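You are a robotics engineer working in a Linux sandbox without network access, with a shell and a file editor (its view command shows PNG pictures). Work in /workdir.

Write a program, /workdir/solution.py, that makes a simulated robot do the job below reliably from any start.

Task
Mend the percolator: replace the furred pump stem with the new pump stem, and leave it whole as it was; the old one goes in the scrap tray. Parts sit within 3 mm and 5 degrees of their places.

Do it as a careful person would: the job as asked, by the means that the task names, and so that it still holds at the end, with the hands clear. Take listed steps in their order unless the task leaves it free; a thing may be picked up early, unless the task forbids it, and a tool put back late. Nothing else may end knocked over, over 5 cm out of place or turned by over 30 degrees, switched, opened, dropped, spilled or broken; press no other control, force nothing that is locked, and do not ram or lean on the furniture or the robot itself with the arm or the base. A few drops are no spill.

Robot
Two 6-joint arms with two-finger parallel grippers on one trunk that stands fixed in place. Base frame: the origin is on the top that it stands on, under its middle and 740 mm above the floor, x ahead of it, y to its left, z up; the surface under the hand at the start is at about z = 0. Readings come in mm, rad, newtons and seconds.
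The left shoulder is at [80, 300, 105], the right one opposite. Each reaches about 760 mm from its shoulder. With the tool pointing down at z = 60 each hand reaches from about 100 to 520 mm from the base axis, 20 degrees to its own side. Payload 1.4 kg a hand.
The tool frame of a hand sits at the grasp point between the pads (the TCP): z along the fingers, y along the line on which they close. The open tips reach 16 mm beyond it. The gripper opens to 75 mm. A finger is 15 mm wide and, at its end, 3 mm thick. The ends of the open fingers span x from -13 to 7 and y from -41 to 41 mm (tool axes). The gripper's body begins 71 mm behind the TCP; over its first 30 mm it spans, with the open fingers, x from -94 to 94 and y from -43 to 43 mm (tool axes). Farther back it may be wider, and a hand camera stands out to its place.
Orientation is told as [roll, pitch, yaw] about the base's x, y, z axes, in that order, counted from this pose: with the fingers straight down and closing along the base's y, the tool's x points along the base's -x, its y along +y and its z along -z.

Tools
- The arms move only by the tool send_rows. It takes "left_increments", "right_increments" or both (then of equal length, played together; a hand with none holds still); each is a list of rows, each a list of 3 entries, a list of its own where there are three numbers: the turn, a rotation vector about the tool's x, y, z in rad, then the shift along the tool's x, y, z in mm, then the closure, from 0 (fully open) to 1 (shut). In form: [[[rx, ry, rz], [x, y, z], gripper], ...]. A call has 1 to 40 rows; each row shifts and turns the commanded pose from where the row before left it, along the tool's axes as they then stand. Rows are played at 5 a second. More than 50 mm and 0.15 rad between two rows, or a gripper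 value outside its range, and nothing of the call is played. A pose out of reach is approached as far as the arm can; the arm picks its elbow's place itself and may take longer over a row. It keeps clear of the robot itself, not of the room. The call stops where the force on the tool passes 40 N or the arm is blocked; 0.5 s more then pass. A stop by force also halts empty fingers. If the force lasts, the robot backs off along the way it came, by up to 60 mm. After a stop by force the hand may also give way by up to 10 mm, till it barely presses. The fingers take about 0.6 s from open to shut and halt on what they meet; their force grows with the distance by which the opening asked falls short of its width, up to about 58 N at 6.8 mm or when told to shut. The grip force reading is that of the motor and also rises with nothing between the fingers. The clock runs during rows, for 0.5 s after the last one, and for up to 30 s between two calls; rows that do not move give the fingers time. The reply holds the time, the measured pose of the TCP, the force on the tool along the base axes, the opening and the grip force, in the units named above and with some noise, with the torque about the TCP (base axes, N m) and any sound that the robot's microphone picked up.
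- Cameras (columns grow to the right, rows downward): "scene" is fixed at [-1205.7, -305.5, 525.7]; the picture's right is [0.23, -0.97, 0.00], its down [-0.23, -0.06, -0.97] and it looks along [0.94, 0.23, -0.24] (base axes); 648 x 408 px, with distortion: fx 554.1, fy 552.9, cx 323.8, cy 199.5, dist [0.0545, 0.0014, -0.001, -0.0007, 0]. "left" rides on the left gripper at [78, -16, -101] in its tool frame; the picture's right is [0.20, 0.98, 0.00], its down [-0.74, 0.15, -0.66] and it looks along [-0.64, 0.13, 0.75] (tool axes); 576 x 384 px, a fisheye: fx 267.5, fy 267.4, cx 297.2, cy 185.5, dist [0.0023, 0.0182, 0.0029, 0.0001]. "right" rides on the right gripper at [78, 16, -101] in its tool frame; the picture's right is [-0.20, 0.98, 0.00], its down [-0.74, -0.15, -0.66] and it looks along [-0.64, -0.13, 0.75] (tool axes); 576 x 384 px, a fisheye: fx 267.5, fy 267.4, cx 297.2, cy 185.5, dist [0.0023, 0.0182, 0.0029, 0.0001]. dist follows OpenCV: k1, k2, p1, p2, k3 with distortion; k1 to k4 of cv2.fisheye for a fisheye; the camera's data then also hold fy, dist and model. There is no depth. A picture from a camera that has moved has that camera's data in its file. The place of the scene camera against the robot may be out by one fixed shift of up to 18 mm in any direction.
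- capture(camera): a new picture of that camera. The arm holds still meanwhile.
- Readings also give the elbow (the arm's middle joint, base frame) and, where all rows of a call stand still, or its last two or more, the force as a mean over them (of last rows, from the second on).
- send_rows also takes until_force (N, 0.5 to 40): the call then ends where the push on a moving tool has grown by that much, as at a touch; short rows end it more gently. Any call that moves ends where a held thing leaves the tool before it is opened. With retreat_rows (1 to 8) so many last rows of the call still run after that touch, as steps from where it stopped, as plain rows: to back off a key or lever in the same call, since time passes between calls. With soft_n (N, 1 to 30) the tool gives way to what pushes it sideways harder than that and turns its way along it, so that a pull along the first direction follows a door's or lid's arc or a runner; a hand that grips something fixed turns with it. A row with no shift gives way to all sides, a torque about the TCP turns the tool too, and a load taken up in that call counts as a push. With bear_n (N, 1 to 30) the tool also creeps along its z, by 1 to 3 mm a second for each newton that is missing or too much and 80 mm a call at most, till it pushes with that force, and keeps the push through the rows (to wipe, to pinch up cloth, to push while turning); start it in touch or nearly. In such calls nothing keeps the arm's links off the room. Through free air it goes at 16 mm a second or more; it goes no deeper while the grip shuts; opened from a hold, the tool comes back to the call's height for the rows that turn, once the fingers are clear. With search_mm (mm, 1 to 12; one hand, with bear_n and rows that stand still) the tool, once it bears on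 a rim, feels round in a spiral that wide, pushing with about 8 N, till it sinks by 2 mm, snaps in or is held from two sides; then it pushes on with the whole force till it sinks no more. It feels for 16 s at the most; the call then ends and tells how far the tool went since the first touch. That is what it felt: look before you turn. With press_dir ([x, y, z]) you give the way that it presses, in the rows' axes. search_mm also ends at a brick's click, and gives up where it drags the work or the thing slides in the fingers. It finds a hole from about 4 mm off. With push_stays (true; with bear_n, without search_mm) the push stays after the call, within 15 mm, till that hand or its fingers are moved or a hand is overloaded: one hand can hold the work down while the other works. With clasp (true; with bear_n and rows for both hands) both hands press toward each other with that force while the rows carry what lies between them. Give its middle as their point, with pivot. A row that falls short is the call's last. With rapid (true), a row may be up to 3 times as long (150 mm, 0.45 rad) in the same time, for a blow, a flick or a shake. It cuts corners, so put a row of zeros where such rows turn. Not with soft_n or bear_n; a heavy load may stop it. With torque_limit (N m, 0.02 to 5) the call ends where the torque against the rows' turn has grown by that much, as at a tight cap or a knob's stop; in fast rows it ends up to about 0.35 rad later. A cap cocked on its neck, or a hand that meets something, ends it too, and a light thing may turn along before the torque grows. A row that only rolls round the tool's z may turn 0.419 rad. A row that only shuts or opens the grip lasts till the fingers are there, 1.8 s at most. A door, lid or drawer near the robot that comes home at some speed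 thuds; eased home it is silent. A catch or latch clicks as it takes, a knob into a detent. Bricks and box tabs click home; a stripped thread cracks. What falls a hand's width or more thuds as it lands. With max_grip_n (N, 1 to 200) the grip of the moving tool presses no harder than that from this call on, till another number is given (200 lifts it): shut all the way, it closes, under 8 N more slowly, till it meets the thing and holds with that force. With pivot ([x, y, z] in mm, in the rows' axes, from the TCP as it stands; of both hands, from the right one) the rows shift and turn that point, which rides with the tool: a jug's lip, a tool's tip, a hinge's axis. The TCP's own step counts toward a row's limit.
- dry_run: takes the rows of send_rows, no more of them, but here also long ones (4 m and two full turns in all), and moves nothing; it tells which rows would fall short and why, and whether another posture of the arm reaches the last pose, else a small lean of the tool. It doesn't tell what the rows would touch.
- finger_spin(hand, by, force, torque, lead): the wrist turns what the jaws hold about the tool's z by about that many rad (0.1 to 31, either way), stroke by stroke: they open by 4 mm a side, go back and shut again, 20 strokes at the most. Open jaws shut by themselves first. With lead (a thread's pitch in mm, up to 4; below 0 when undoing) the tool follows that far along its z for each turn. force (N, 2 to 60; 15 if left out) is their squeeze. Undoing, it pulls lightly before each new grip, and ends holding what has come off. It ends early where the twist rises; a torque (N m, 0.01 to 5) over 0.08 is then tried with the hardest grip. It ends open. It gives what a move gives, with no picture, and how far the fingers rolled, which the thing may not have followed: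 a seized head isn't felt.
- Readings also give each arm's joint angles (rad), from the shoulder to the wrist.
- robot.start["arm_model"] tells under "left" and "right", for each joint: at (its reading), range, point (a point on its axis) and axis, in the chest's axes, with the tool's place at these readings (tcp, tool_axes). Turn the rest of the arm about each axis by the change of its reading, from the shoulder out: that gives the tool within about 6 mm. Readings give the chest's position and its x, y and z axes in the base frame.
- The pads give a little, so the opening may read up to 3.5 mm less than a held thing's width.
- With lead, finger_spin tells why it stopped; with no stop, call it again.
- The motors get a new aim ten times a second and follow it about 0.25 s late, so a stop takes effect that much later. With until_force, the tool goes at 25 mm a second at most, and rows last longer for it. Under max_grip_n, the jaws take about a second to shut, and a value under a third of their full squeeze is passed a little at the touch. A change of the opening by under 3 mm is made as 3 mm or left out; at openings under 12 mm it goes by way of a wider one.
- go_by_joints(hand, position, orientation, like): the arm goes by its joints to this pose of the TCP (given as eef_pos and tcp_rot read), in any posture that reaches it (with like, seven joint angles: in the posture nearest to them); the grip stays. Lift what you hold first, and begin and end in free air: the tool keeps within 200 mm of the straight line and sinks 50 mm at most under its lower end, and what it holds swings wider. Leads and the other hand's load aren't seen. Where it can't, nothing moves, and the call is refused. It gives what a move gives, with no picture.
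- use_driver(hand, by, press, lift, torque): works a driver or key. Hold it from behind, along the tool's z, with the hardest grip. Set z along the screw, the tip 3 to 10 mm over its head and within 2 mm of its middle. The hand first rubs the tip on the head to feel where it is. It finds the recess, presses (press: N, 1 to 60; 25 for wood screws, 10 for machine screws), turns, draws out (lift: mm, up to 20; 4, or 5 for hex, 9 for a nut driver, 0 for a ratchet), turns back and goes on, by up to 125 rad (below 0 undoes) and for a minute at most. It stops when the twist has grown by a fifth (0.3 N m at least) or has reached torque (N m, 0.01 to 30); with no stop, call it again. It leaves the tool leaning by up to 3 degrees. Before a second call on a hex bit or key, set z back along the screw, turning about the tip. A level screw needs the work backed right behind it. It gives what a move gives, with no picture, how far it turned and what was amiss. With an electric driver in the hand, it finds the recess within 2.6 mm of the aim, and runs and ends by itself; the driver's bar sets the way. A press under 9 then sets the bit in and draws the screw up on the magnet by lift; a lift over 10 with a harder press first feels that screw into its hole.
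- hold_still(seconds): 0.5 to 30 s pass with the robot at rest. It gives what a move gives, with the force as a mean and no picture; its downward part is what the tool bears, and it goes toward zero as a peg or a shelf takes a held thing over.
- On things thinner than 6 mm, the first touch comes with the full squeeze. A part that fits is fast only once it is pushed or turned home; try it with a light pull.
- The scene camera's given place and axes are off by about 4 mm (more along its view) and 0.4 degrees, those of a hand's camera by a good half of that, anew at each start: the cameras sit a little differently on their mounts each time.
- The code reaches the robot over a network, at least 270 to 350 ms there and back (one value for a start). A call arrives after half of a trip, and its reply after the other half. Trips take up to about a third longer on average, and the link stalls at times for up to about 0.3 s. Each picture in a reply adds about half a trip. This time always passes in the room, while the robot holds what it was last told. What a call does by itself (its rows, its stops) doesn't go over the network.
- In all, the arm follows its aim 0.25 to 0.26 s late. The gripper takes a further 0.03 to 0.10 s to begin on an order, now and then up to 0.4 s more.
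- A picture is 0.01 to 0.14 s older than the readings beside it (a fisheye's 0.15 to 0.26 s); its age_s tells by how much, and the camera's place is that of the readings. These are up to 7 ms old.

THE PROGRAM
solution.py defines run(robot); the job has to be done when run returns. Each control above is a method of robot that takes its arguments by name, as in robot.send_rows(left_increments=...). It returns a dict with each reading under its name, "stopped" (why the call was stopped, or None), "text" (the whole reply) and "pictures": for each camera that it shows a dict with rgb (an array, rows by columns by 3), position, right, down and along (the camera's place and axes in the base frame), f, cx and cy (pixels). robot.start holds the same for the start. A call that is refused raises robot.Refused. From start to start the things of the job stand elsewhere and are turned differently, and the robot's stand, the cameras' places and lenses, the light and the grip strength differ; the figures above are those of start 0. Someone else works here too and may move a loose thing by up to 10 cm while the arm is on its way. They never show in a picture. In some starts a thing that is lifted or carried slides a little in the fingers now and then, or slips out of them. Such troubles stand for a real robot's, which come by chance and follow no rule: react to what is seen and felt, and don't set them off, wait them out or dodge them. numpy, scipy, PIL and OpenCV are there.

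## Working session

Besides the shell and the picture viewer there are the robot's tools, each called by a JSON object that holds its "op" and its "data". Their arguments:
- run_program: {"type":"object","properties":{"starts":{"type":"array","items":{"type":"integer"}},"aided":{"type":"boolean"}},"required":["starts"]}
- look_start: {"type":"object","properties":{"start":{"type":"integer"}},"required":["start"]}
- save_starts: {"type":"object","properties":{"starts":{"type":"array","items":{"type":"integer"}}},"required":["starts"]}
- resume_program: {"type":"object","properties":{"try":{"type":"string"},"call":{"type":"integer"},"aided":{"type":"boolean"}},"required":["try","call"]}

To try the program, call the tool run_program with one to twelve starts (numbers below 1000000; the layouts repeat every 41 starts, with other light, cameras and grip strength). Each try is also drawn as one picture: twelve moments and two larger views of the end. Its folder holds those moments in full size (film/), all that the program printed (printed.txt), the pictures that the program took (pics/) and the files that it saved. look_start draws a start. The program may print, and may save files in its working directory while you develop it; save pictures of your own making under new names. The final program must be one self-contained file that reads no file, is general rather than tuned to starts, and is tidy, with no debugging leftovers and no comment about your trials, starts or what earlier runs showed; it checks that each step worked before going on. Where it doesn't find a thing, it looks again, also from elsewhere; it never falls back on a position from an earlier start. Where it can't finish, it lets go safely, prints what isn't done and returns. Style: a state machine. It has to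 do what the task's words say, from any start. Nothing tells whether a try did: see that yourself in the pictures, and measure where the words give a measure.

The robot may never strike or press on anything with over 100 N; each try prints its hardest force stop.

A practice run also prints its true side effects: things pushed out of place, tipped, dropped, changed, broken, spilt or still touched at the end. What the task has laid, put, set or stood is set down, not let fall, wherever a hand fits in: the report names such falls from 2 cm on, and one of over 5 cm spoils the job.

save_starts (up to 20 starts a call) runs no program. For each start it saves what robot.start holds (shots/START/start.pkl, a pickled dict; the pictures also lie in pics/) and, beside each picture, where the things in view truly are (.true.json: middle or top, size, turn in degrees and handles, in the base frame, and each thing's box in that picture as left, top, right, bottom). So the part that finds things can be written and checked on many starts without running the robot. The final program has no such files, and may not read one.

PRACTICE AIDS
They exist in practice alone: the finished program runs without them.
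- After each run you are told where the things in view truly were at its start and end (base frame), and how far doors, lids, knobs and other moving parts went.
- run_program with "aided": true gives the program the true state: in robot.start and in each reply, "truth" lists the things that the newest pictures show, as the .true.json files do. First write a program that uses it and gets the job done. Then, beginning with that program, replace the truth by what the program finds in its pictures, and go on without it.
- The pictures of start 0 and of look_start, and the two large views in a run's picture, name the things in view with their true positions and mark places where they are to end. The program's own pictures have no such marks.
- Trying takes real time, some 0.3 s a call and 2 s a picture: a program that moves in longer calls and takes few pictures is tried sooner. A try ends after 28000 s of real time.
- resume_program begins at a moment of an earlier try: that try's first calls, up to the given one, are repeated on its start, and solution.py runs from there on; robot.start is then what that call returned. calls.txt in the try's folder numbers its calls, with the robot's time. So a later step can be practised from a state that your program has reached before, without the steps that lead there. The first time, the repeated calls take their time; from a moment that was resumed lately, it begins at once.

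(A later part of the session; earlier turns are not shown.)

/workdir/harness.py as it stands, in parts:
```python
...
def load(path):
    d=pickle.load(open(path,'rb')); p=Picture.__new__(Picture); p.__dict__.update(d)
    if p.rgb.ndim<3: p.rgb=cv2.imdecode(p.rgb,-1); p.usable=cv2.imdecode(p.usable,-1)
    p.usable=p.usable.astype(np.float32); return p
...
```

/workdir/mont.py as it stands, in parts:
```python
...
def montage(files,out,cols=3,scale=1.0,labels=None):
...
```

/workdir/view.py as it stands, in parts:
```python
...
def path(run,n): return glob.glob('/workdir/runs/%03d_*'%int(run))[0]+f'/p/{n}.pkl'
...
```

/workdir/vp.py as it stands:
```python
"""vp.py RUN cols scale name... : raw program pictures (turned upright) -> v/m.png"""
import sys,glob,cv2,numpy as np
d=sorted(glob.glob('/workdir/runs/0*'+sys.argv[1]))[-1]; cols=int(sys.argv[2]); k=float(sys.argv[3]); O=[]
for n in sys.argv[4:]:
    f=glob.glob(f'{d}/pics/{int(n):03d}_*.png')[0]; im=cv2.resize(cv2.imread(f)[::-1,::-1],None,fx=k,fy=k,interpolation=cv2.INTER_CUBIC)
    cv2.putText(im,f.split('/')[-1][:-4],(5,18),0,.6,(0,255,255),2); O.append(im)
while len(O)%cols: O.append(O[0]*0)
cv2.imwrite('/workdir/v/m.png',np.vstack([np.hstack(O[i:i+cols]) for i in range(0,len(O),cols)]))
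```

{"op": "run_program", "data": {"starts": [236,237,238,239,240,241,242,243,244,245,246,247]}}

```text
start 236: the program ran to its end; ended at 622 s after 308 calls; force stops 0; side effects: none; picture: runs/077_start236/film.png
truly, at the start (base frame, mm): percolator pot middle [414.0, 151.0, 63.0], turned -110.0 degrees; new pump stem middle [64.0, 113.0, 69.0], turned 0.0 degrees; spreader plate middle [416.0, 157.0, 122.0], turned -110.0 degrees; percolator lid middle [416.0, 157.0, 143.0], turned -110.0 degrees; furred pump stem middle [416.0, 157.0, 73.0], turned -110.0 degrees; coffee can middle [297.0, -509.0, 70.0], turned -145.0 degrees; scrap tray middle [212.0, -141.0, 14.0], turned -135.0 degrees; percolator leaflet middle [661.0, -26.0, 133.0], turned -153.0 degrees
truly, at the end (base frame, mm): percolator pot middle [415.0, 152.0, 63.0], turned -109.0 degrees; percolator lid middle [417.0, 157.0, 143.0], turned -109.0 degrees; furred pump stem middle [213.0, -149.0, 73.0], turned -159.0 degrees; perc scrap top [212.0, -141.0, 4.0], turned -135.0 degrees; coffee can middle [297.0, -509.0, 70.0], turned -145.0 degrees; scrap tray middle [212.0, -141.0, 14.0], turned -135.0 degrees
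The percolator is mended.

start 237: the program ran to its end; ended at 621 s after 298 calls; force stops 0; side effects: none; picture: runs/077_start237/film.png
truly, at the start (base frame, mm): percolator pot middle [332.0, 91.0, 63.0], turned -22.0 degrees; new pump stem middle [133.0, -40.0, 69.0], turned -44.0 degrees; percolator lid middle [326.0, 93.0, 143.0], turned -22.0 degrees; perc scrap top [372.0, -147.0, 4.0], turned -116.0 degrees; scrap tray middle [372.0, -147.0, 14.0], turned -116.0 degrees; percolator leaflet middle [632.0, 45.0, 133.0], turned -87.0 degrees; coffee can middle [720.0, -400.0, 70.0], turned -100.0 degrees
truly, at the end (base frame, mm): percolator pot middle [330.0, 100.0, 63.0], turned -21.0 degrees; new pump stem middle [326.0, 103.0, 73.0], turned -5.0 degrees; spreader plate middle [327.0, 103.0, 122.0], turned -15.0 degrees; percolator lid middle [325.0, 102.0, 143.0], turned -21.0 degrees; furred pump stem middle [380.0, -148.0, 73.0], turned -77.0 degrees; perc scrap top [372.0, -147.0, 4.0], turned -117.0 degrees
The percolator is mended.

start 238: the program ran to its end; ended at 674 s after 319 calls; force stops 0; side effects: none; picture: runs/077_start238/film.png
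truly, at the start (base frame, mm): percolator pot middle [298.0, 106.0, 63.0], turned -105.0 degrees; new pump stem middle [115.0, -55.0, 69.0], turned 58.0 degrees; percolator lid middle [299.0, 112.0, 143.0], turned -105.0 degrees; perc scrap top [350.0, -150.0, 4.0], turned -90.0 degrees; percolator leaflet middle [552.0, 299.0, 133.0], turned -100.0 degrees; scrap tray middle [350.0, -150.0, 14.0], turned -90.0 degrees; coffee can middle [670.0, -350.0, 70.0], turned -100.0 degrees
truly, at the end (base frame, mm): percolator pot middle [298.0, 106.0, 63.0], turned -105.0 degrees; new pump stem middle [301.0, 112.0, 73.0], turned 100.0 degrees; spreader plate middle [301.0, 113.0, 122.0], turned -105.0 degrees; percolator lid middle [300.0, 112.0, 143.0], turned -98.0 degrees; furred pump stem middle [352.0, -153.0, 73.0], turned -126.0 degrees; perc scrap top [350.0, -150.0, 4.0], turned -90.0 degrees; percolator leaflet middle [552.0, 299.0, 133.0], turned -100.0 degrees
align: something slipped from the left hand
The percolator is mended.

start 239: the program ran to its end; ended at 663 s after 297 calls; force stops 0; side effects: none; picture: runs/077_start239/film.png
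truly, at the start (base frame, mm): percolator pot middle [368.0, 166.0, 63.0], turned -124.0 degrees; new pump stem middle [133.0, 65.0, 69.0], turned 82.0 degrees; spreader plate middle [371.0, 171.0, 122.0], turned -124.0 degrees; percolator lid middle [371.0, 171.0, 143.0], turned -124.0 degrees; furred pump stem middle [371.0, 171.0, 73.0], turned -124.0 degrees; perc scrap top [400.0, -100.0, 4.0], turned -90.0 degrees; scrap tray middle [400.0, -100.0, 14.0], turned -90.0 degrees; percolator leaflet middle [638.0, 293.0, 133.0], turned -99.0 degrees; coffee can middle [720.0, -300.0, 70.0], turned -100.0 degrees
truly, at the end (base frame, mm): percolator pot middle [368.0, 166.0, 63.0], turned -126.0 degrees; new pump stem middle [373.0, 171.0, 73.0], turned 135.0 degrees; spreader plate middle [373.0, 171.0, 122.0], turned -136.0 degrees; percolator lid middle [372.0, 171.0, 143.0], turned -126.0 degrees; furred pump stem middle [404.0, -101.0, 73.0], turned 172.0 degrees; perc scrap top [400.0, -100.0, 4.0], turned -90.0 degrees
grasp: the spreader plate isn't where it was
The percolator is mended.

start 240: the program ran to its end; ended at 713 s after 343 calls; force stops 0; side effects: none; picture: runs/077_start240/film.png
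truly, at the start (base frame, mm): percolator pot middle [275.0, 100.0, 63.0], turned -60.0 degrees; new pump stem middle [134.0, -202.0, 69.0], turned 91.0 degrees; percolator lid middle [273.0, 105.0, 143.0], turned -60.0 degrees; perc scrap top [400.0, -200.0, 4.0], turned -90.0 degrees; scrap tray middle [400.0, -200.0, 14.0], turned -90.0 degrees; percolator leaflet middle [584.0, 247.0, 133.0], turned -99.0 degrees; coffee can middle [720.0, -400.0, 70.0], turned -100.0 degrees
truly, at the end (base frame, mm): percolator pot middle [275.0, 99.0, 63.0], turned -61.0 degrees; new pump stem middle [273.0, 105.0, 73.0], turned 127.0 degrees; spreader plate middle [273.0, 105.0, 122.0], turned -64.0 degrees; percolator lid middle [273.0, 105.0, 143.0], turned -60.0 degrees; furred pump stem middle [404.0, -197.0, 73.0], turned -129.0 degrees; perc scrap top [400.0, -200.0, 4.0], turned -90.0 degrees; scrap tray middle [400.0, -200.0, 14.0], turned -90.0 degrees
The percolator is mended.

start 241: the program ran to its end; ended at 617 s after 291 calls; force stops 0; side effects: none; picture: runs/077_start241/film.png
truly, at the start (base frame, mm): percolator pot middle [354.0, 148.0, 63.0], turned -20.0 degrees; new pump stem middle [265.0, -40.0, 69.0], turned -64.0 degrees; spreader plate middle [348.0, 150.0, 122.0], turned -20.0 degrees; percolator lid middle [348.0, 150.0, 143.0], turned -20.0 degrees; furred pump stem middle [348.0, 150.0, 73.0], turned -20.0 degrees; perc scrap top [400.0, -200.0, 4.0], turned -90.0 degrees; scrap tray middle [400.0, -200.0, 14.0], turned -90.0 degrees; percolator leaflet middle [642.0, 259.0, 133.0], turned -83.0 degrees; coffee can middle [720.0, -400.0, 70.0], turned -100.0 degrees
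truly, at the end (base frame, mm): percolator pot middle [351.0, 149.0, 63.0], turned -18.0 degrees; new pump stem middle [347.0, 151.0, 73.0], turned -35.0 degrees; spreader plate middle [347.0, 152.0, 122.0], turned -4.0 degrees; percolator lid middle [345.0, 151.0, 143.0], turned -17.0 degrees; furred pump stem middle [402.0, -201.0, 73.0], turned -117.0 degrees; perc scrap top [400.0, -200.0, 4.0], turned -90.0 degrees; scrap tray middle [400.0, -200.0, 14.0], turned -90.0 degrees
The percolator is mended.

start 242: the program ran to its end; ended at 648 s after 311 calls; force stops 0; side effects: none; picture: runs/077_start242/film.png
truly, at the start (base frame, mm): percolator pot middle [315.0, 156.0, 63.0], turned -157.0 degrees; spreader plate middle [321.0, 159.0, 122.0], turned -157.0 degrees; percolator lid middle [321.0, 159.0, 143.0], turned -157.0 degrees; perc scrap top [400.0, -200.0, 4.0], turned -90.0 degrees; scrap tray middle [400.0, -200.0, 14.0], turned -90.0 degrees; percolator leaflet middle [634.0, 253.0, 133.0], turned -86.0 degrees; coffee can middle [720.0, -400.0, 70.0], turned -100.0 degrees
truly, at the end (base frame, mm): percolator pot middle [316.0, 159.0, 63.0], turned -158.0 degrees; new pump stem middle [323.0, 161.0, 73.0], turned -98.0 degrees; spreader plate middle [323.0, 161.0, 122.0], turned -154.0 degrees; percolator lid middle [321.0, 161.0, 143.0], turned -159.0 degrees; furred pump stem middle [402.0, -198.0, 73.0], turned 143.0 degrees; perc scrap top [400.0, -200.0, 4.0], turned -90.0 degrees; scrap tray middle [400.0, -200.0, 14.0], turned -90.0 degrees
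set_down: something slipped from the right hand
The percolator is mended.

start 243: the program ran to its end; ended at 688 s after 309 calls; force stops 0; side effects: none; picture: runs/077_start243/film.png
truly, at the start (base frame, mm): percolator pot middle [191.0, 8.0, 63.0], turned -43.0 degrees; new pump stem middle [236.0, -170.0, 69.0], turned -25.0 degrees; percolator lid middle [187.0, 13.0, 143.0], turned -43.0 degrees; perc scrap top [400.0, -300.0, 4.0], turned -90.0 degrees; scrap tray middle [400.0, -300.0, 14.0], turned -90.0 degrees; percolator leaflet middle [620.0, 75.0, 133.0], turned -100.0 degrees; coffee can middle [720.0, -500.0, 70.0], turned -100.0 degrees
truly, at the end (base frame, mm): percolator pot middle [191.0, 7.0, 63.0], turned -46.0 degrees; new pump stem middle [187.0, 10.0, 73.0], turned -22.0 degrees; spreader plate middle [187.0, 10.0, 122.0], turned -45.0 degrees; percolator lid middle [187.0, 11.0, 143.0], turned -46.0 degrees; furred pump stem middle [402.0, -301.0, 73.0], turned -66.0 degrees; perc scrap top [400.0, -300.0, 4.0], turned -90.0 degrees; scrap tray middle [400.0, -300.0, 14.0], turned -90.0 degrees
The percolator is mended.

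start 244: the program ran to its end; ended at 669 s after 314 calls; force stops 0; side effects: none; picture: runs/077_start244/film.png
truly, at the start (base frame, mm): percolator pot middle [250.0, 74.0, 63.0], turned -35.0 degrees; new pump stem middle [428.0, 61.0, 69.0], turned -161.0 degrees; perc scrap top [359.0, -165.0, 4.0], turned 92.0 degrees; scrap tray middle [359.0, -165.0, 14.0], turned 92.0 degrees; percolator leaflet middle [670.0, 182.0, 133.0], turned -99.0 degrees; coffee can middle [720.0, -400.0, 70.0], turned -100.0 degrees
truly, at the end (base frame, mm): percolator pot middle [256.0, 85.0, 63.0], turned -43.0 degrees; new pump stem middle [253.0, 89.0, 73.0], turned -178.0 degrees; spreader plate middle [252.0, 89.0, 122.0], turned -35.0 degrees; percolator lid middle [251.0, 89.0, 143.0], turned -39.0 degrees; furred pump stem middle [363.0, -163.0, 73.0], turned -114.0 degrees; scrap tray middle [359.0, -165.0, 14.0], turned 92.0 degrees
The percolator is mended.

start 245: the program ran to its end; ended at 635 s after 290 calls; force stops 0; side effects: none; picture: runs/077_start245/film.png
truly, at the start (base frame, mm): percolator pot middle [248.0, 123.0, 63.0], turned -65.0 degrees; new pump stem middle [283.0, -92.0, 69.0], turned 89.0 degrees; spreader plate middle [245.0, 129.0, 122.0], turned -65.0 degrees; percolator lid middle [245.0, 129.0, 143.0], turned -65.0 degrees; perc scrap top [400.0, -200.0, 4.0], turned -90.0 degrees; scrap tray middle [400.0, -200.0, 14.0], turned -90.0 degrees; percolator leaflet middle [595.0, 146.0, 133.0], turned -96.0 degrees; coffee can middle [720.0, -400.0, 70.0], turned -100.0 degrees
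truly, at the end (base frame, mm): percolator pot middle [246.0, 124.0, 63.0], turned -65.0 degrees; new pump stem middle [245.0, 130.0, 73.0], turned 109.0 degrees; spreader plate middle [245.0, 131.0, 122.0], turned -64.0 degrees; percolator lid middle [244.0, 130.0, 143.0], turned -62.0 degrees; furred pump stem middle [404.0, -198.0, 73.0], turned -149.0 degrees; perc scrap top [400.0, -200.0, 4.0], turned -90.0 degrees; scrap tray middle [400.0, -200.0, 14.0], turned -90.0 degrees
The percolator is mended.

start 246: the program ran to its end; ended at 790 s after 373 calls; force stops 0; side effects: none; picture: runs/077_start246/film.png
truly, at the start (base frame, mm): percolator pot middle [403.0, 161.0, 63.0], turned -125.0 degrees; new pump stem middle [148.0, 42.0, 69.0], turned -76.0 degrees; spreader plate middle [406.0, 166.0, 122.0], turned -125.0 degrees; percolator lid middle [406.0, 166.0, 143.0], turned -125.0 degrees; furred pump stem middle [406.0, 166.0, 73.0], turned -125.0 degrees; perc scrap top [212.0, -141.0, 4.0], turned -135.0 degrees; coffee can middle [297.0, -509.0, 70.0], turned -145.0 degrees; scrap tray middle [212.0, -141.0, 14.0], turned -135.0 degrees; percolator leaflet middle [580.0, -101.0, 133.0], turned -141.0 degrees
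truly, at the end (base frame, mm): percolator pot middle [403.0, 162.0, 63.0], turned -124.0 degrees; percolator lid middle [406.0, 167.0, 143.0], turned -125.0 degrees; furred pump stem middle [216.0, -155.0, 73.0], turned -55.0 degrees; perc scrap top [212.0, -141.0, 4.0], turned -135.0 degrees; coffee can middle [297.0, -509.0, 70.0], turned -145.0 degrees; scrap tray middle [212.0, -141.0, 14.0], turned -135.0 degrees
approach: the furred stem isn't to be seen
grasp: the hand met something at the furred stem
grasp: the hand met something at the furred stem
The percolator is mended.

start 247: the program ran to its end; ended at 615 s after 295 calls; force stops 0; side effects: none; picture: runs/077_start247/film.png
truly, at the start (base frame, mm): percolator pot middle [376.0, 170.0, 63.0], turned -85.0 degrees; new pump stem middle [196.0, 8.0, 69.0], turned -50.0 degrees; spreader plate middle [376.0, 175.0, 122.0], turned -85.0 degrees; percolator lid middle [376.0, 175.0, 143.0], turned -85.0 degrees; furred pump stem middle [376.0, 175.0, 73.0], turned -85.0 degrees; perc scrap top [400.0, -200.0, 4.0], turned -90.0 degrees; scrap tray middle [400.0, -200.0, 14.0], turned -90.0 degrees; percolator leaflet middle [634.0, 63.0, 133.0], turned -91.0 degrees; coffee can middle [720.0, -400.0, 70.0], turned -100.0 degrees
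truly, at the end (base frame, mm): percolator pot middle [375.0, 170.0, 63.0], turned -86.0 degrees; new pump stem middle [376.0, 176.0, 73.0], turned -7.0 degrees; spreader plate middle [376.0, 175.0, 122.0], turned -89.0 degrees; percolator lid middle [374.0, 176.0, 143.0], turned -86.0 degrees; furred pump stem middle [410.0, -196.0, 73.0], turned -154.0 degrees; perc scrap top [400.0, -200.0, 4.0], turned -90.0 degrees; scrap tray middle [400.0, -200.0, 14.0], turned -90.0 degrees
The percolator is mended.
```

```bash
cd /workdir && cp cand_077.py good_077.py && cat runs/077_start246/printed.txt; ls runs/077_start246 runs/077_start246/film; awk '{print $3}' runs/077_start246/calls.txt | sort | uniq -c
```

```text
approach: the furred stem isn't to be seen
grasp: the hand met something at the furred stem
grasp: the hand met something at the furred stem
The percolator is mended.
runs/077_start246:
calls.txt
film
film.png
pics
printed.txt
solution.py

runs/077_start246/film:
00_0s.png
01_26s.png
02_52s.png
03_115s.png
04_156s.png
05_202s.png
06_255s.png
07_318s.png
08_400s.png
09_526s.png
10_658s.png
11_790s.png
    373 s
```

View /workdir/runs/077_start246/film.png

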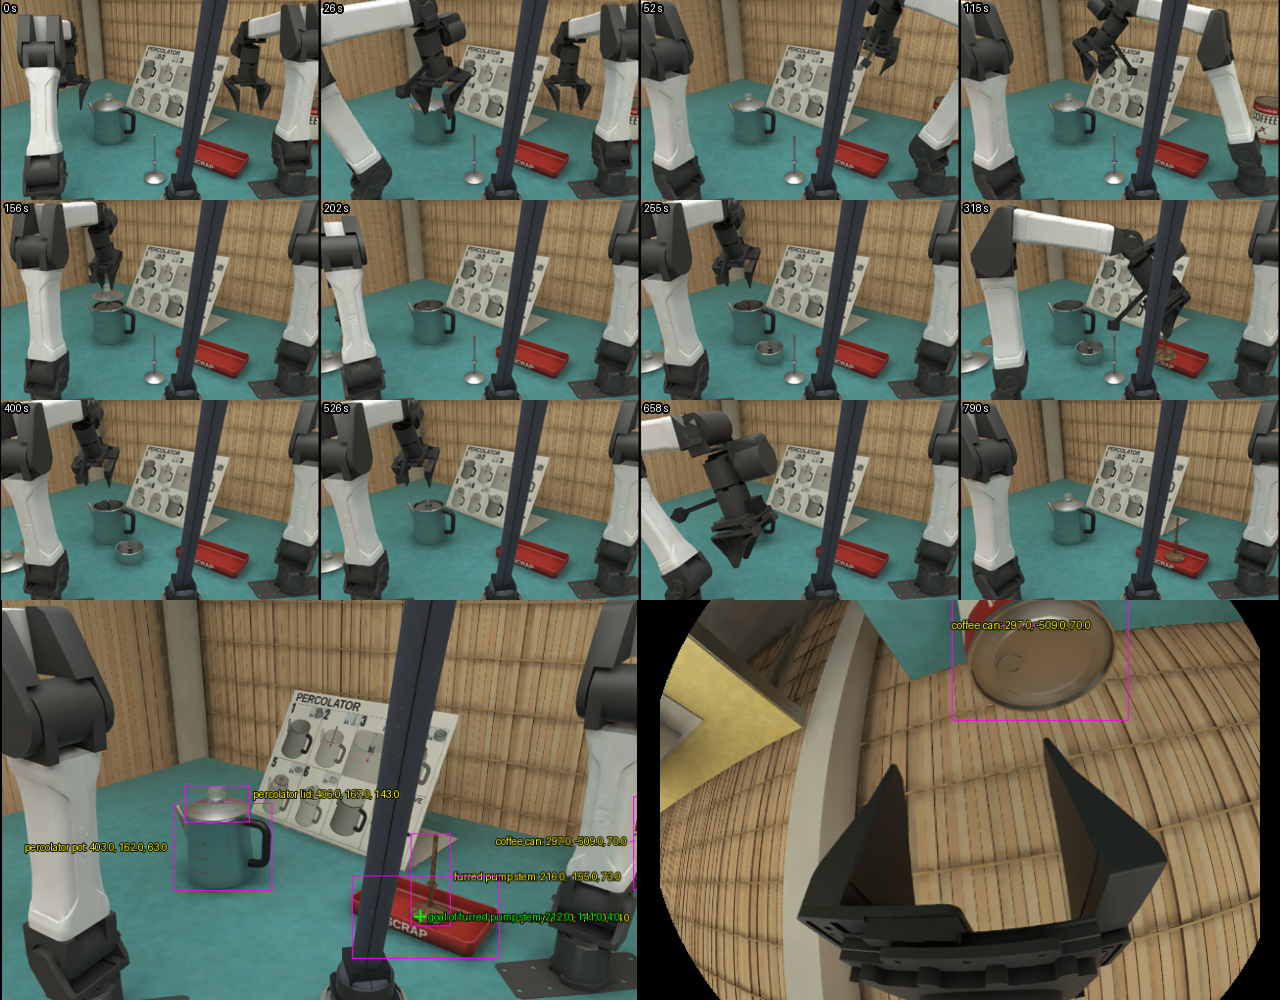

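```bash
cd /workdir && ls runs/077_start246/pics/*.png | tail -32 | xargs -n1 basename | tr '\n' ' '; sed -n 296,373p runs/077_start246/calls.txt | awk '{printf "%s:%s:%s ", $1,$2,substr($4,1,4)}'
```

```text
297_left.png 299_left.png 301_left.png 309_left.png 312_left.png 314_left.png 328_left.png 331_left.png 333_left.png 335_left.png 338_right.png 340_right.png 342_right.png 345_right.png 348_left.png 350_left.png 352_left.png 354_left.png 358_left.png 364_left.png 367_left.png 375_left.png 378_left.png 384_left.png 387_left.png 393_left.png 395_left.png 397_left.png 406_left.png 408_left.png 410_left.png 417_left.png 296:605.3:send 297:612.6:send 298:613.0:capt 299:615.3:send 300:615.7:capt 301:618.3:send 302:618.6:capt 303:622.4:send 304:622.8:capt 305:633.0:send 306:641.6:send 307:641.9:capt 308:646.5:send 309:646.9:capt 310:648.8:send 311:649.1:capt 312:654.0:send 313:654.3:capt 314:658.2:send 315:661.9:send 316:662.2:capt 317:663.7:send 318:666.5:send 319:667.8:send 320:673.7:send 321:679.5:send 322:679.9:capt 323:683.7:send 324:687.4:send 325:687.7:capt 326:689.1:send 327:690.2:send 328:692.9:send 329:694.4:send 330:699.9:send 331:705.6:send 332:706.0:capt 333:709.8:send 334:713.5:send 335:713.8:capt 336:715.2:send 337:717.9:send 338:719.2:send 339:721.6:send 340:724.1:send 341:724.5:capt 342:732.9:send 343:733.3:capt 344:735.3:send 345:738.8:send 346:740.2:send 347:742.9:send 348:745.6:send 349:745.9:capt 350:748.2:send 351:748.5:capt 352:751.0:send 353:751.3:capt 354:753.1:send 355:754.2:send 356:756.8:send 357:757.8:send 358:758.9:send 359:760.0:send 360:762.5:send 361:764.7:send 362:765.1:capt 363:768.7:send 364:769.1:capt 365:771.1:send 366:771.5:capt 367:773.3:send 368:775.6:send 369:777.0:send 370:778.9:send 371:780.9:send 372:781.2:capt 373:789.6:send 
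```

```bash
cd /workdir && python vp.py 77_start246 4 0.72 331 333 335 338 340 342 345 348 350 352 354 358 364 367 375 378 384 387 393 395
```

```text
(no output)
```

View /workdir/v/m.png

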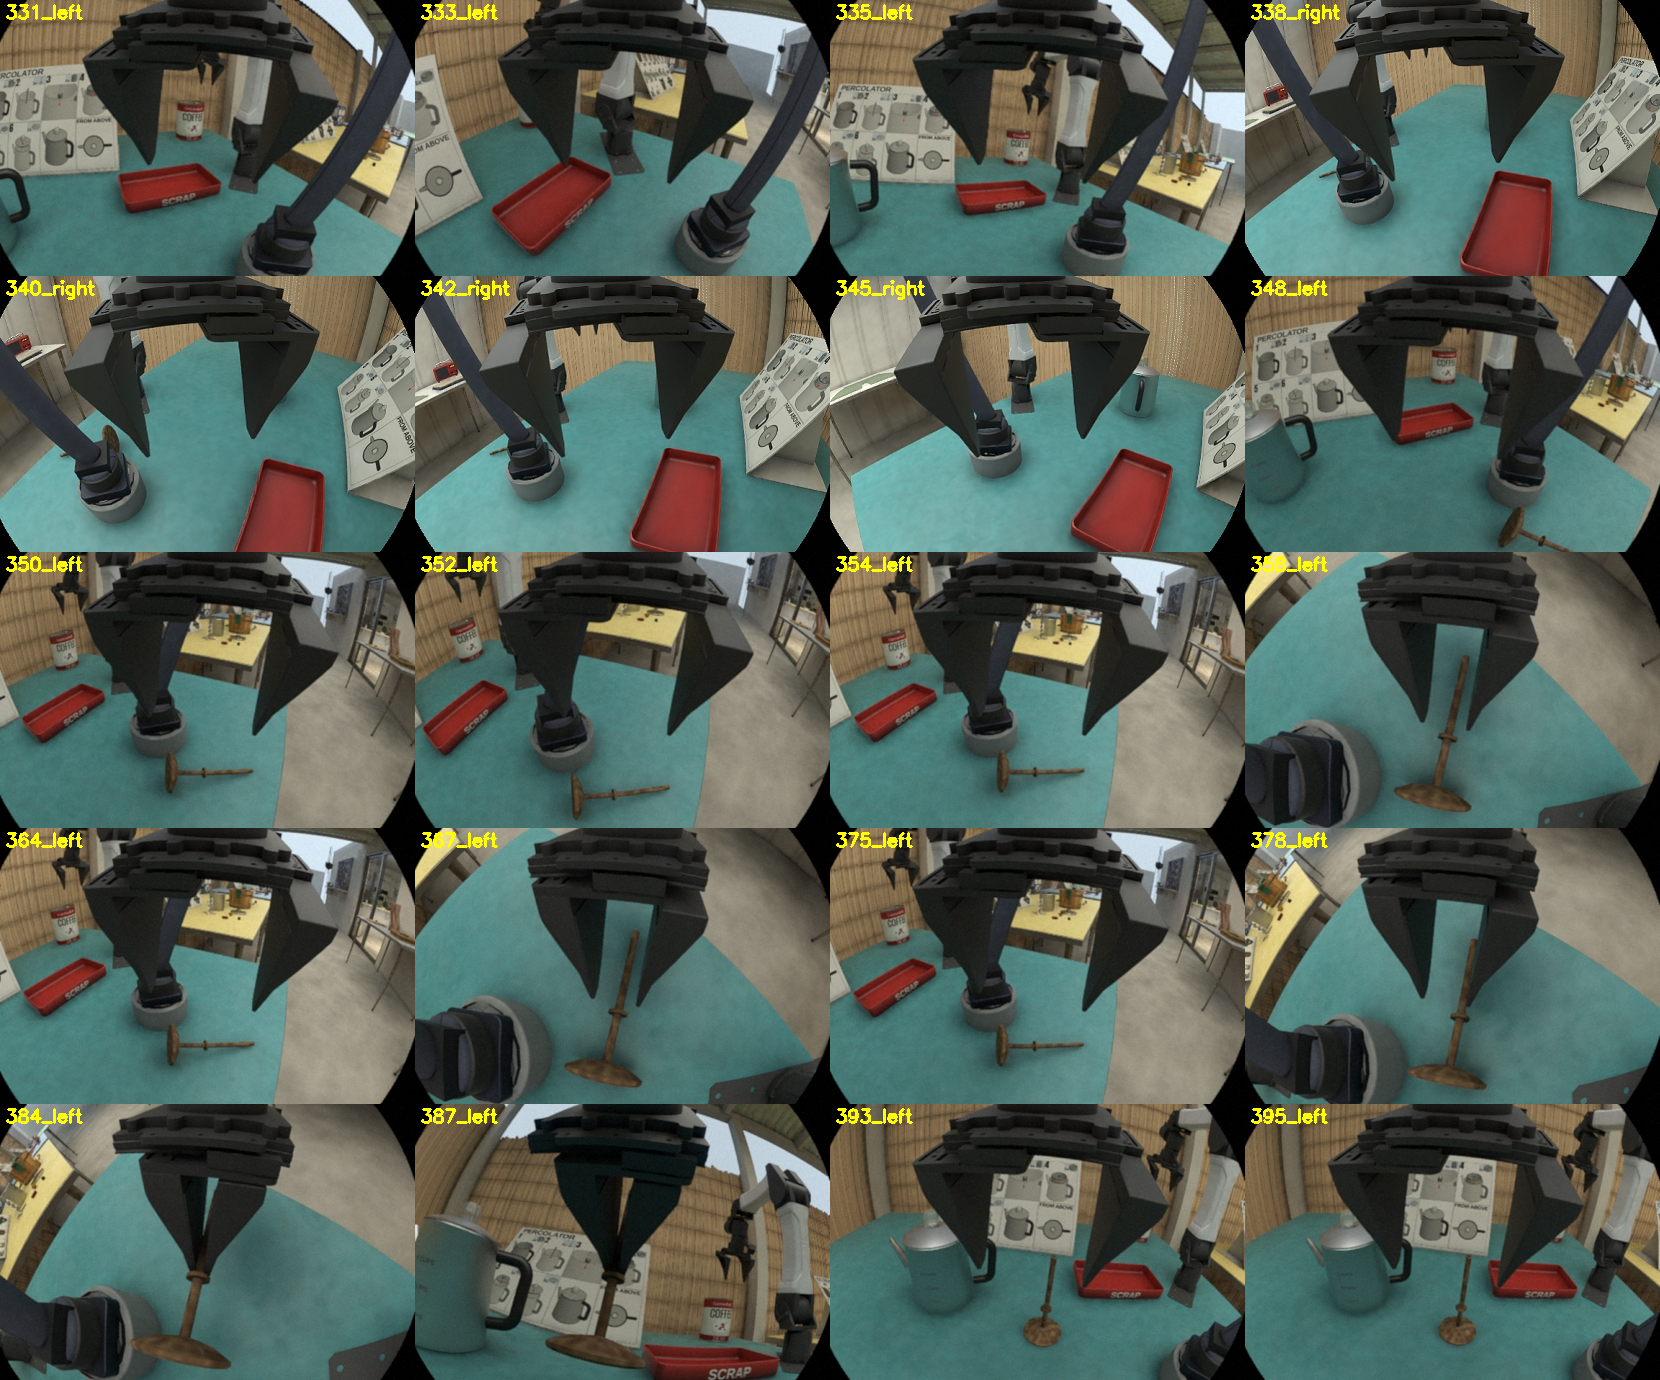

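```bash
cd /workdir && ls runs/077_start246/pics/*.png | xargs -n1 basename | tr '\n' ' ' | cut -c1-2000; echo; sed -n 110,215p runs/077_start246/calls.txt | awk '{printf "%s:%s:%s ", $1,$2,substr($4,1,4)}'; cat runs/077_start246/pics/328_left.json | head -c 600
```

```text
000_left.png 000_right.png 000_scene.png 003_left.png 006_left.png 008_left.png 011_left.png 013_left.png 016_left.png 018_left.png 021_left.png 023_left.png 026_left.png 031_right.png 034_right.png 036_right.png 039_right.png 041_right.png 044_right.png 046_right.png 049_right.png 051_right.png 054_right.png 059_right.png 061_right.png 066_left.png 071_left.png 078_left.png 084_left.png 091_left.png 094_left.png 096_left.png 104_left.png 106_left.png 113_left.png 116_left.png 118_left.png 128_left.png 131_left.png 137_left.png 140_left.png 142_left.png 152_left.png 154_left.png 161_left.png 163_left.png 165_left.png 168_left.png 173_left.png 176_left.png 178_left.png 180_left.png 189_left.png 195_left.png 197_left.png 200_left.png 207_left.png 209_left.png 212_left.png 224_left.png 226_left.png 228_left.png 238_left.png 240_left.png 242_left.png 256_left.png 258_left.png 270_left.png 272_left.png 274_left.png 276_left.png 278_left.png 284_left.png 286_left.png 288_left.png 297_left.png 299_left.png 301_left.png 309_left.png 312_left.png 314_left.png 328_left.png 331_left.png 333_left.png 335_left.png 338_right.png 340_right.png 342_right.png 345_right.png 348_left.png 350_left.png 352_left.png 354_left.png 358_left.png 364_left.png 367_left.png 375_left.png 378_left.png 384_left.png 387_left.png 393_left.png 395_left.png 397_left.png 406_left.png 408_left.png 410_left.png 417_left.png 

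110:245.6:send 111:247.2:send 112:249.9:send 113:250.2:capt 114:254.9:send 115:255.3:capt 116:257.4:send 117:257.9:capt 118:259.7:send 119:262.2:send 120:263.3:send 121:264.4:send 122:265.4:send 123:266.5:send 124:269.1:send 125:275.3:send 126:275.7:capt 127:282.8:send 128:283.1:capt 129:285.1:send 130:287.2:send 131:288.7:send 132:290.6:send 133:294.3:send 134:294.6:capt 135:296.8:send 136:297.2:capt 137:299.8:send 138:300.2:capt 139:302.0:send 140:302.4:capt 141:303.7:send 142:308.2:send 143:309.5:send 144:312.7:send 145:313.1:capt 146:317.9:send 147:318.2:capt 148:321.3:send 149:321.6:capt 150:323.7:send 151:324.0:capt 152:326.6:send 153:327.6:send 154:328.7:send 155:330.2:send 156:331.2:send 157:340.3:send 158:341.9:send 159:342.3:capt 160:344.0:send 161:347.2:send 162:348.7:send 163:351.4:send 164:353.3:send 165:353.7:capt 166:355.9:send 167:356.2:capt 168:358.6:send 169:359.0:capt 170:360.4:send 171:362.9:send 172:363.9:send 173:365.0:send 174:367.4:send 175:369.7:send 176:370.0:capt 177:375.1:send 178:375.5:capt 179:379.7:send 180:380.0:capt 181:382.9:send 182:384.0:send 183:385.1:send 184:390.8:send 185:391.8:send 186:392.9:send 187:395.2:send 188:396.7:send 189:398.5:send 190:400.3:send 191:400.7:capt 192:405.2:send 193:405.5:capt 194:408.6:send 195:408.9:capt 196:410.9:send 197:412.9:send 198:413.9:send 199:415.0:send 200:416.1:send 201:417.1:send 202:420.2:send 203:422.4:send 204:422.7:capt 205:426.7:send 206:427.1:capt 207:431.3:send 208:431.6:capt 209:435.0:send 210:436.1:send 211:437.1:send 212:438.2:send 213:439.2:send 214:440.7:send 215:441.7:send {"position": [284.8, 205.2, 281.8], "right": [0.1062, 0.9891, -0.1023], "down": [0.4721, 0.0405, 0.8806], "along": [0.8751, -0.1418, -0.4627], "f": 267.5, "cx": 297.2, "cy": 185.5, "fy": 267.4, "dist": [0.0023,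 0.0182, 0.0029, 0.0001], "model": "fisheye", "age_s": 0.168}
```

```bash
cd /workdir && python vp.py 77_start246 4 0.72 152 154 161 163 165 168 173 176 178 180 189 195 197 200 207 209 212 224 226 228
```

```text
(no output)
```

View /workdir/v/m.png

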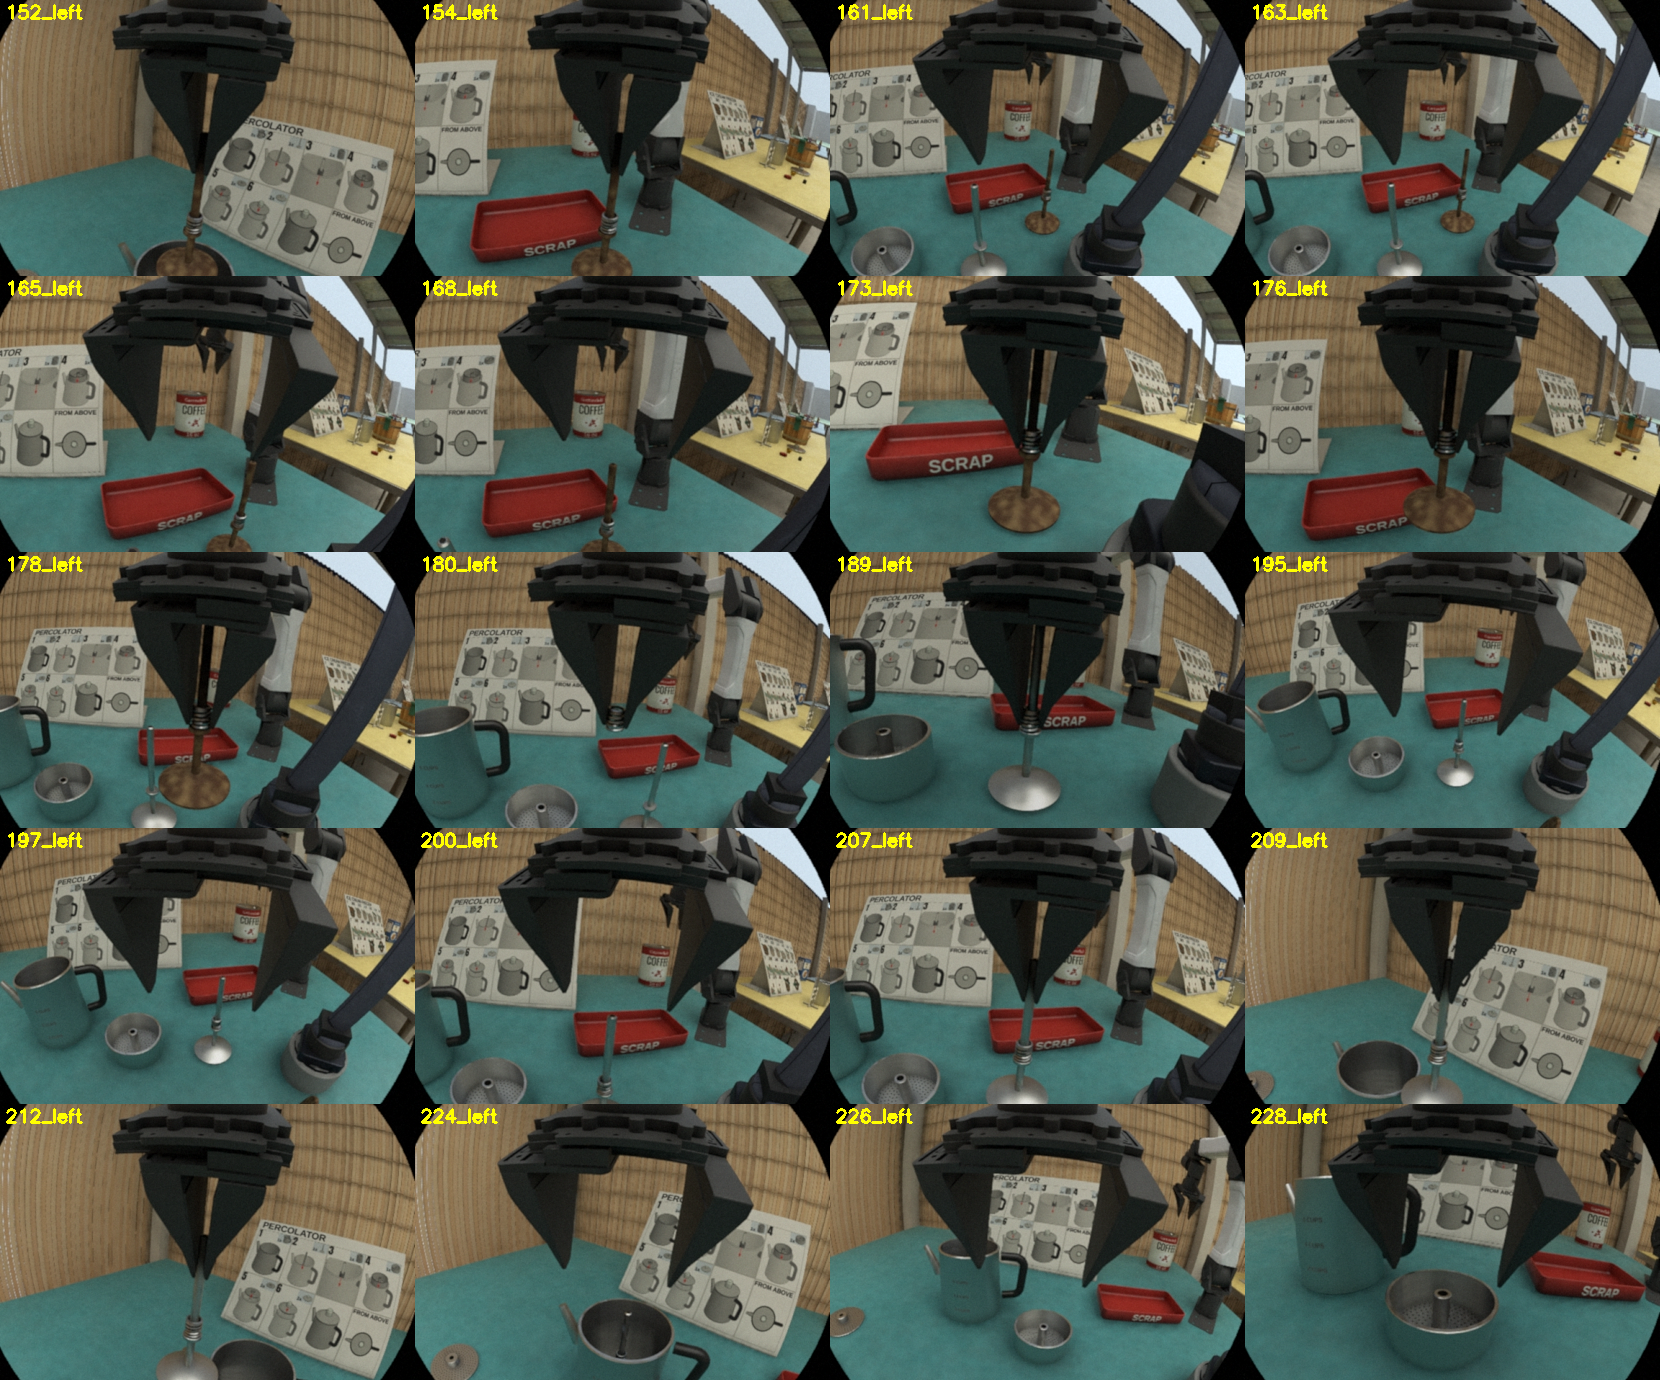

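```bash
cd /workdir && cat > v_tmp.py <<'EOF'
import cv2,numpy as np
O=[]
for n in (173,176,178,189):
    im=cv2.imread(f'runs/077_start246/pics/{n}_left.png')[::-1,::-1]
    c=im[195:275,238:318]
    O.append(cv2.resize(c,None,fx=5.5,fy=5.5,interpolation=cv2.INTER_CUBIC))
cv2.imwrite('v/m.png',np.hstack(O))
EOF
python v_tmp.py; grep -h -A1 "mg15\|'max_grip_n': 15" runs/0[5-7]*/log.txt | grep "max_grip_n': 15" | sed -E 's/.* w ([0-9.]+) .*/\1/' | sort -n | uniq -c; cat > solution.py <<'EOF'
def run(robot):
    print(robot.start["text"][:900])
EOF
```

```text
      1 12.3
      3 12.5
      8 12.6
      1 12.7
      1 12.8
      1 12.9
      1 13.0
      1 13.1
      3 13.2
      8 13.3
      1 13.4
      6 13.5
      1 13.6
```

View /workdir/v/m.png

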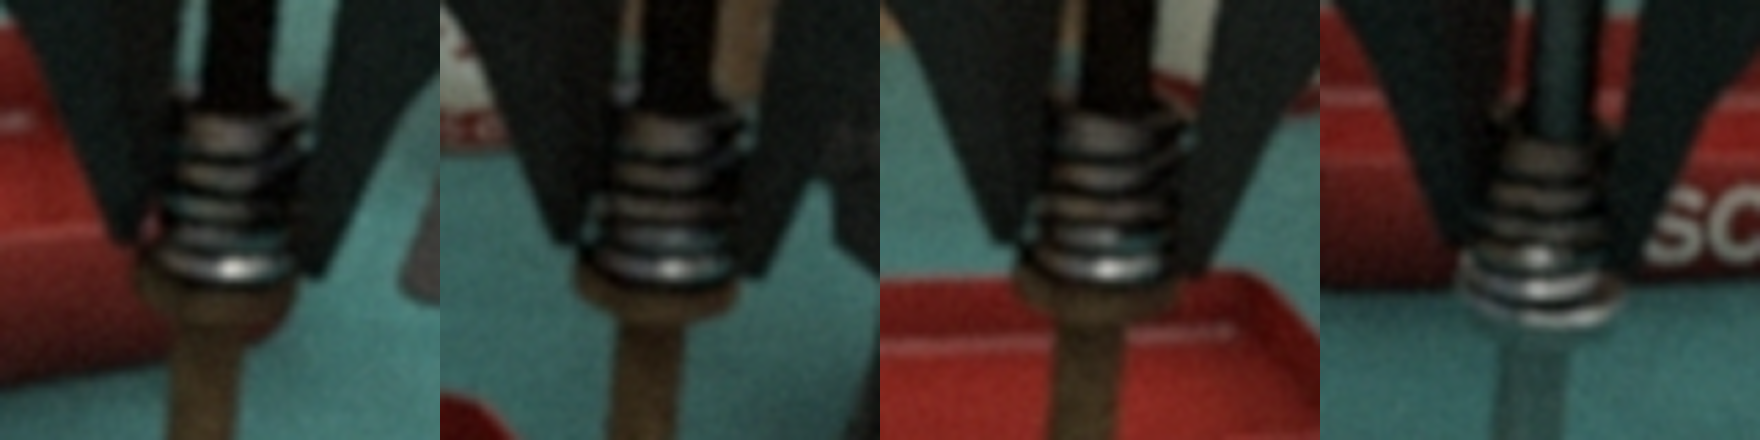

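{"op": "resume_program", "data": {"try": "077_start246", "call": 144, "aided": true}}

```text
start 246: the program ran to its end; ended at 313 s after 0 calls; force stops 0; side effects: perc old stem is still touched; picture: runs/078_start246/film.png
truly, at the start (base frame, mm): percolator pot middle [403.0, 161.0, 63.0], turned -125.0 degrees; new pump stem middle [148.0, 42.0, 69.0], turned -76.0 degrees; spreader plate middle [406.0, 166.0, 122.0], turned -125.0 degrees; percolator lid middle [406.0, 166.0, 143.0], turned -125.0 degrees; furred pump stem middle [406.0, 166.0, 73.0], turned -125.0 degrees; perc scrap top [212.0, -141.0, 4.0], turned -135.0 degrees; coffee can middle [297.0, -509.0, 70.0], turned -145.0 degrees; scrap tray middle [212.0, -141.0, 14.0], turned -135.0 degrees; percolator leaflet middle [580.0, -101.0, 133.0], turned -141.0 degrees
truly, at the end (base frame, mm): percolator pot middle [401.0, 162.0, 63.0], turned -124.0 degrees; new pump stem middle [148.0, 42.0, 69.0], turned -76.0 degrees; grounds basket middle [259.0, 105.0, 20.0], turned -151.0 degrees; spreader plate middle [425.0, 428.0, 8.0], turned -91.0 degrees; percolator lid middle [285.0, 460.0, 24.0], turned -69.0 degrees; furred pump stem middle [99.0, -81.0, 69.0], turned 171.0 degrees; scrap tray middle [212.0, -141.0, 14.0], turned -135.0 degrees; coffee can middle [297.0, -509.0, 70.0], turned -145.0 degrees
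time_s: 312.7
left_eef_pos: [94.4, -81.0, 81.3]
left_tcp_rot: [-0.047, -0.649, -1.381]
left_contact_force: [-0.2, -0.4, -0.5]
left_mean force: [0.03, 0.14, 0.12]
left_ft_torque: [-0.02, -0.01, -0.02]
left_width: 14.6
left_grip_force: 12.9
left_joint angles: [1.477, 0.037, 0.0, 2.054, 0.4, 1.581, 0.077]
left_elbow: [63.0, 271.0, 369.0]
right_eef_pos: [248.6, -529.5, 221.2]
right_tcp_rot: [-0.002, -0.435, -0.854]
right_contact_force: [0.2, 0.4, -0.1]
right_mean force: [-0.09, 0.05, 0.01]
right_ft_torque: [-0.03, 0.0, 0.01]
right_width: 43.6
right_grip_force: 0.0
right_joint angles: [-0.885, -0.075, 0.0, 1.524, 1.258, 1.559, -0.028]
right_elbow: [60.1, -300.1, 368.0]
left joints allow a turn about the tool's z of: [1.396, -0.524]
chest position: [-0.0, -0.1, 105.0]
chest axes: [[1.0, 0.0, 0.0], [0.0, 1.0, 0.0], [0.0, 0.0, 1.0]]
```

```bash
cd /workdir && cp good_077.py solution.py; grep -h "max_grip_n': 15" runs/0[2-7]*/log.txt | sed -E 's/.* w ([0-9.]+) .*/\1/' | sort -n | uniq -c | tr '\n' ';'; for f in runs/07[2]*/log.txt; do grep -h "max_grip_n': 15" $f | sed -E 's/.* w ([0-9.]+ [0-9.]+).*/\1/' | tr '\n' '|'; echo; done
```

```text
      1 5.9;      1 12.2;      1 12.3;      2 12.4;     21 12.5;     34 12.6;      9 12.7;      3 12.8;      5 12.9;      7 13.0;      1 13.1;      8 13.2;     16 13.3;      9 13.4;     11 13.5;      2 13.6;      1 19.3;13.3 14.6|13.3 13.7|
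13.3 15.9|13.3 15.6|
13.2 15.7|13.5 10.2|
12.6 17.0|12.6 16.7|
12.6 18.2|12.6 17.9|
13.3 13.6|13.3 12.4|
12.5 19.1|12.8 10.4|

13.5 9.4|13.5 10.4|
13.1 14.6|13.5 9.9|
13.4 14.9|13.6 9.1|
13.3 16.2|13.3 15.1|
```

```bash
cd /workdir && cat > v_tmp.py <<'EOF'
from t_over import *
import re
O=[];L=[]
for d in sorted(glob.glob('runs/072_start*')+glob.glob('runs/06[0-7]_start*')):
    if not os.path.exists(d+'/log.txt'): continue
    lines=open(d+'/log.txt').read().splitlines()
    for i,l in enumerate(lines):
        if 'OFF furred' in l:
            j=max(k for k in range(i) if "max_grip_n': 15" in lines[k]); n=int(lines[j].split()[0])+1
            p=load(f'{d}/p/{n}.pkl'); im=p.rgb[::-1,::-1,::-1]
            O.append(cv2.resize(np.ascontiguousarray(im[210:270,250:305]),None,fx=5,fy=5,interpolation=cv2.INTER_CUBIC)); L.append(d[5:])
            break
montage(O[:18],'v/m.png',6,1,L)
EOF
python v_tmp.py
```

```text
Traceback (most recent call last):
  File "/workdir/v_tmp.py", line 4, in <module>
    for d in sorted(glob.glob('runs/072_start*')+glob.glob('runs/06[0-7]_start*')):
                    ^^^^
NameError: name 'glob' is not defined. Did you forget to import 'glob'?
```

View /workdir/v/m.png

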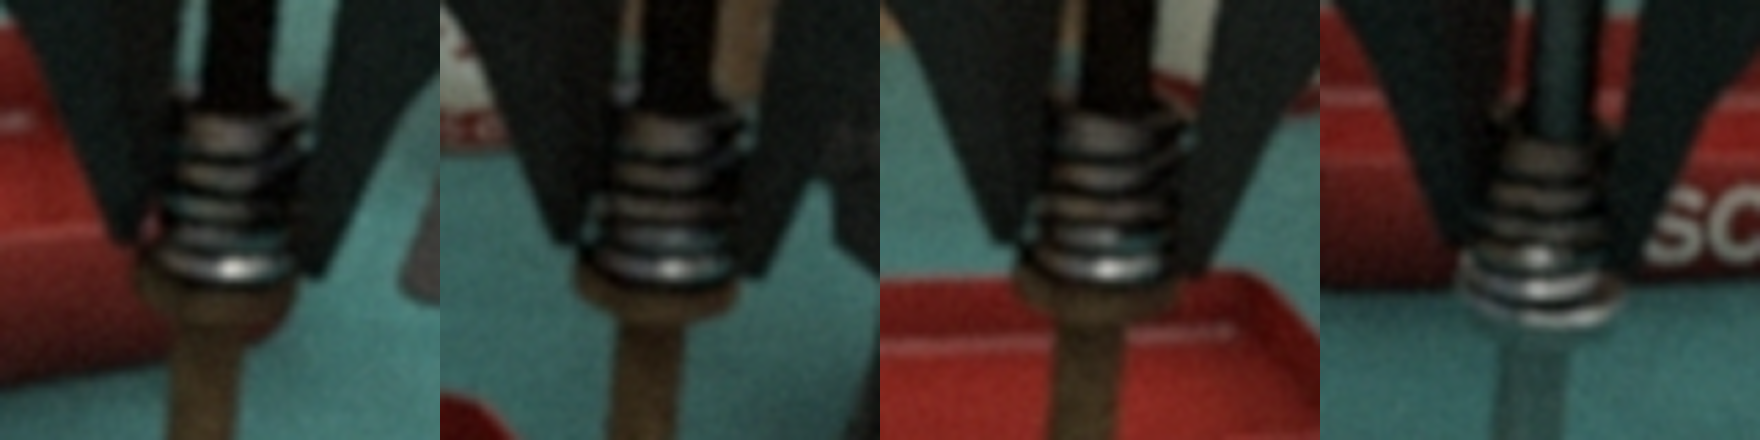

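```bash
cd /workdir && sed -i 's/^import re$/import re,glob/' v_tmp.py && python v_tmp.py
```

```text
(no output)
```

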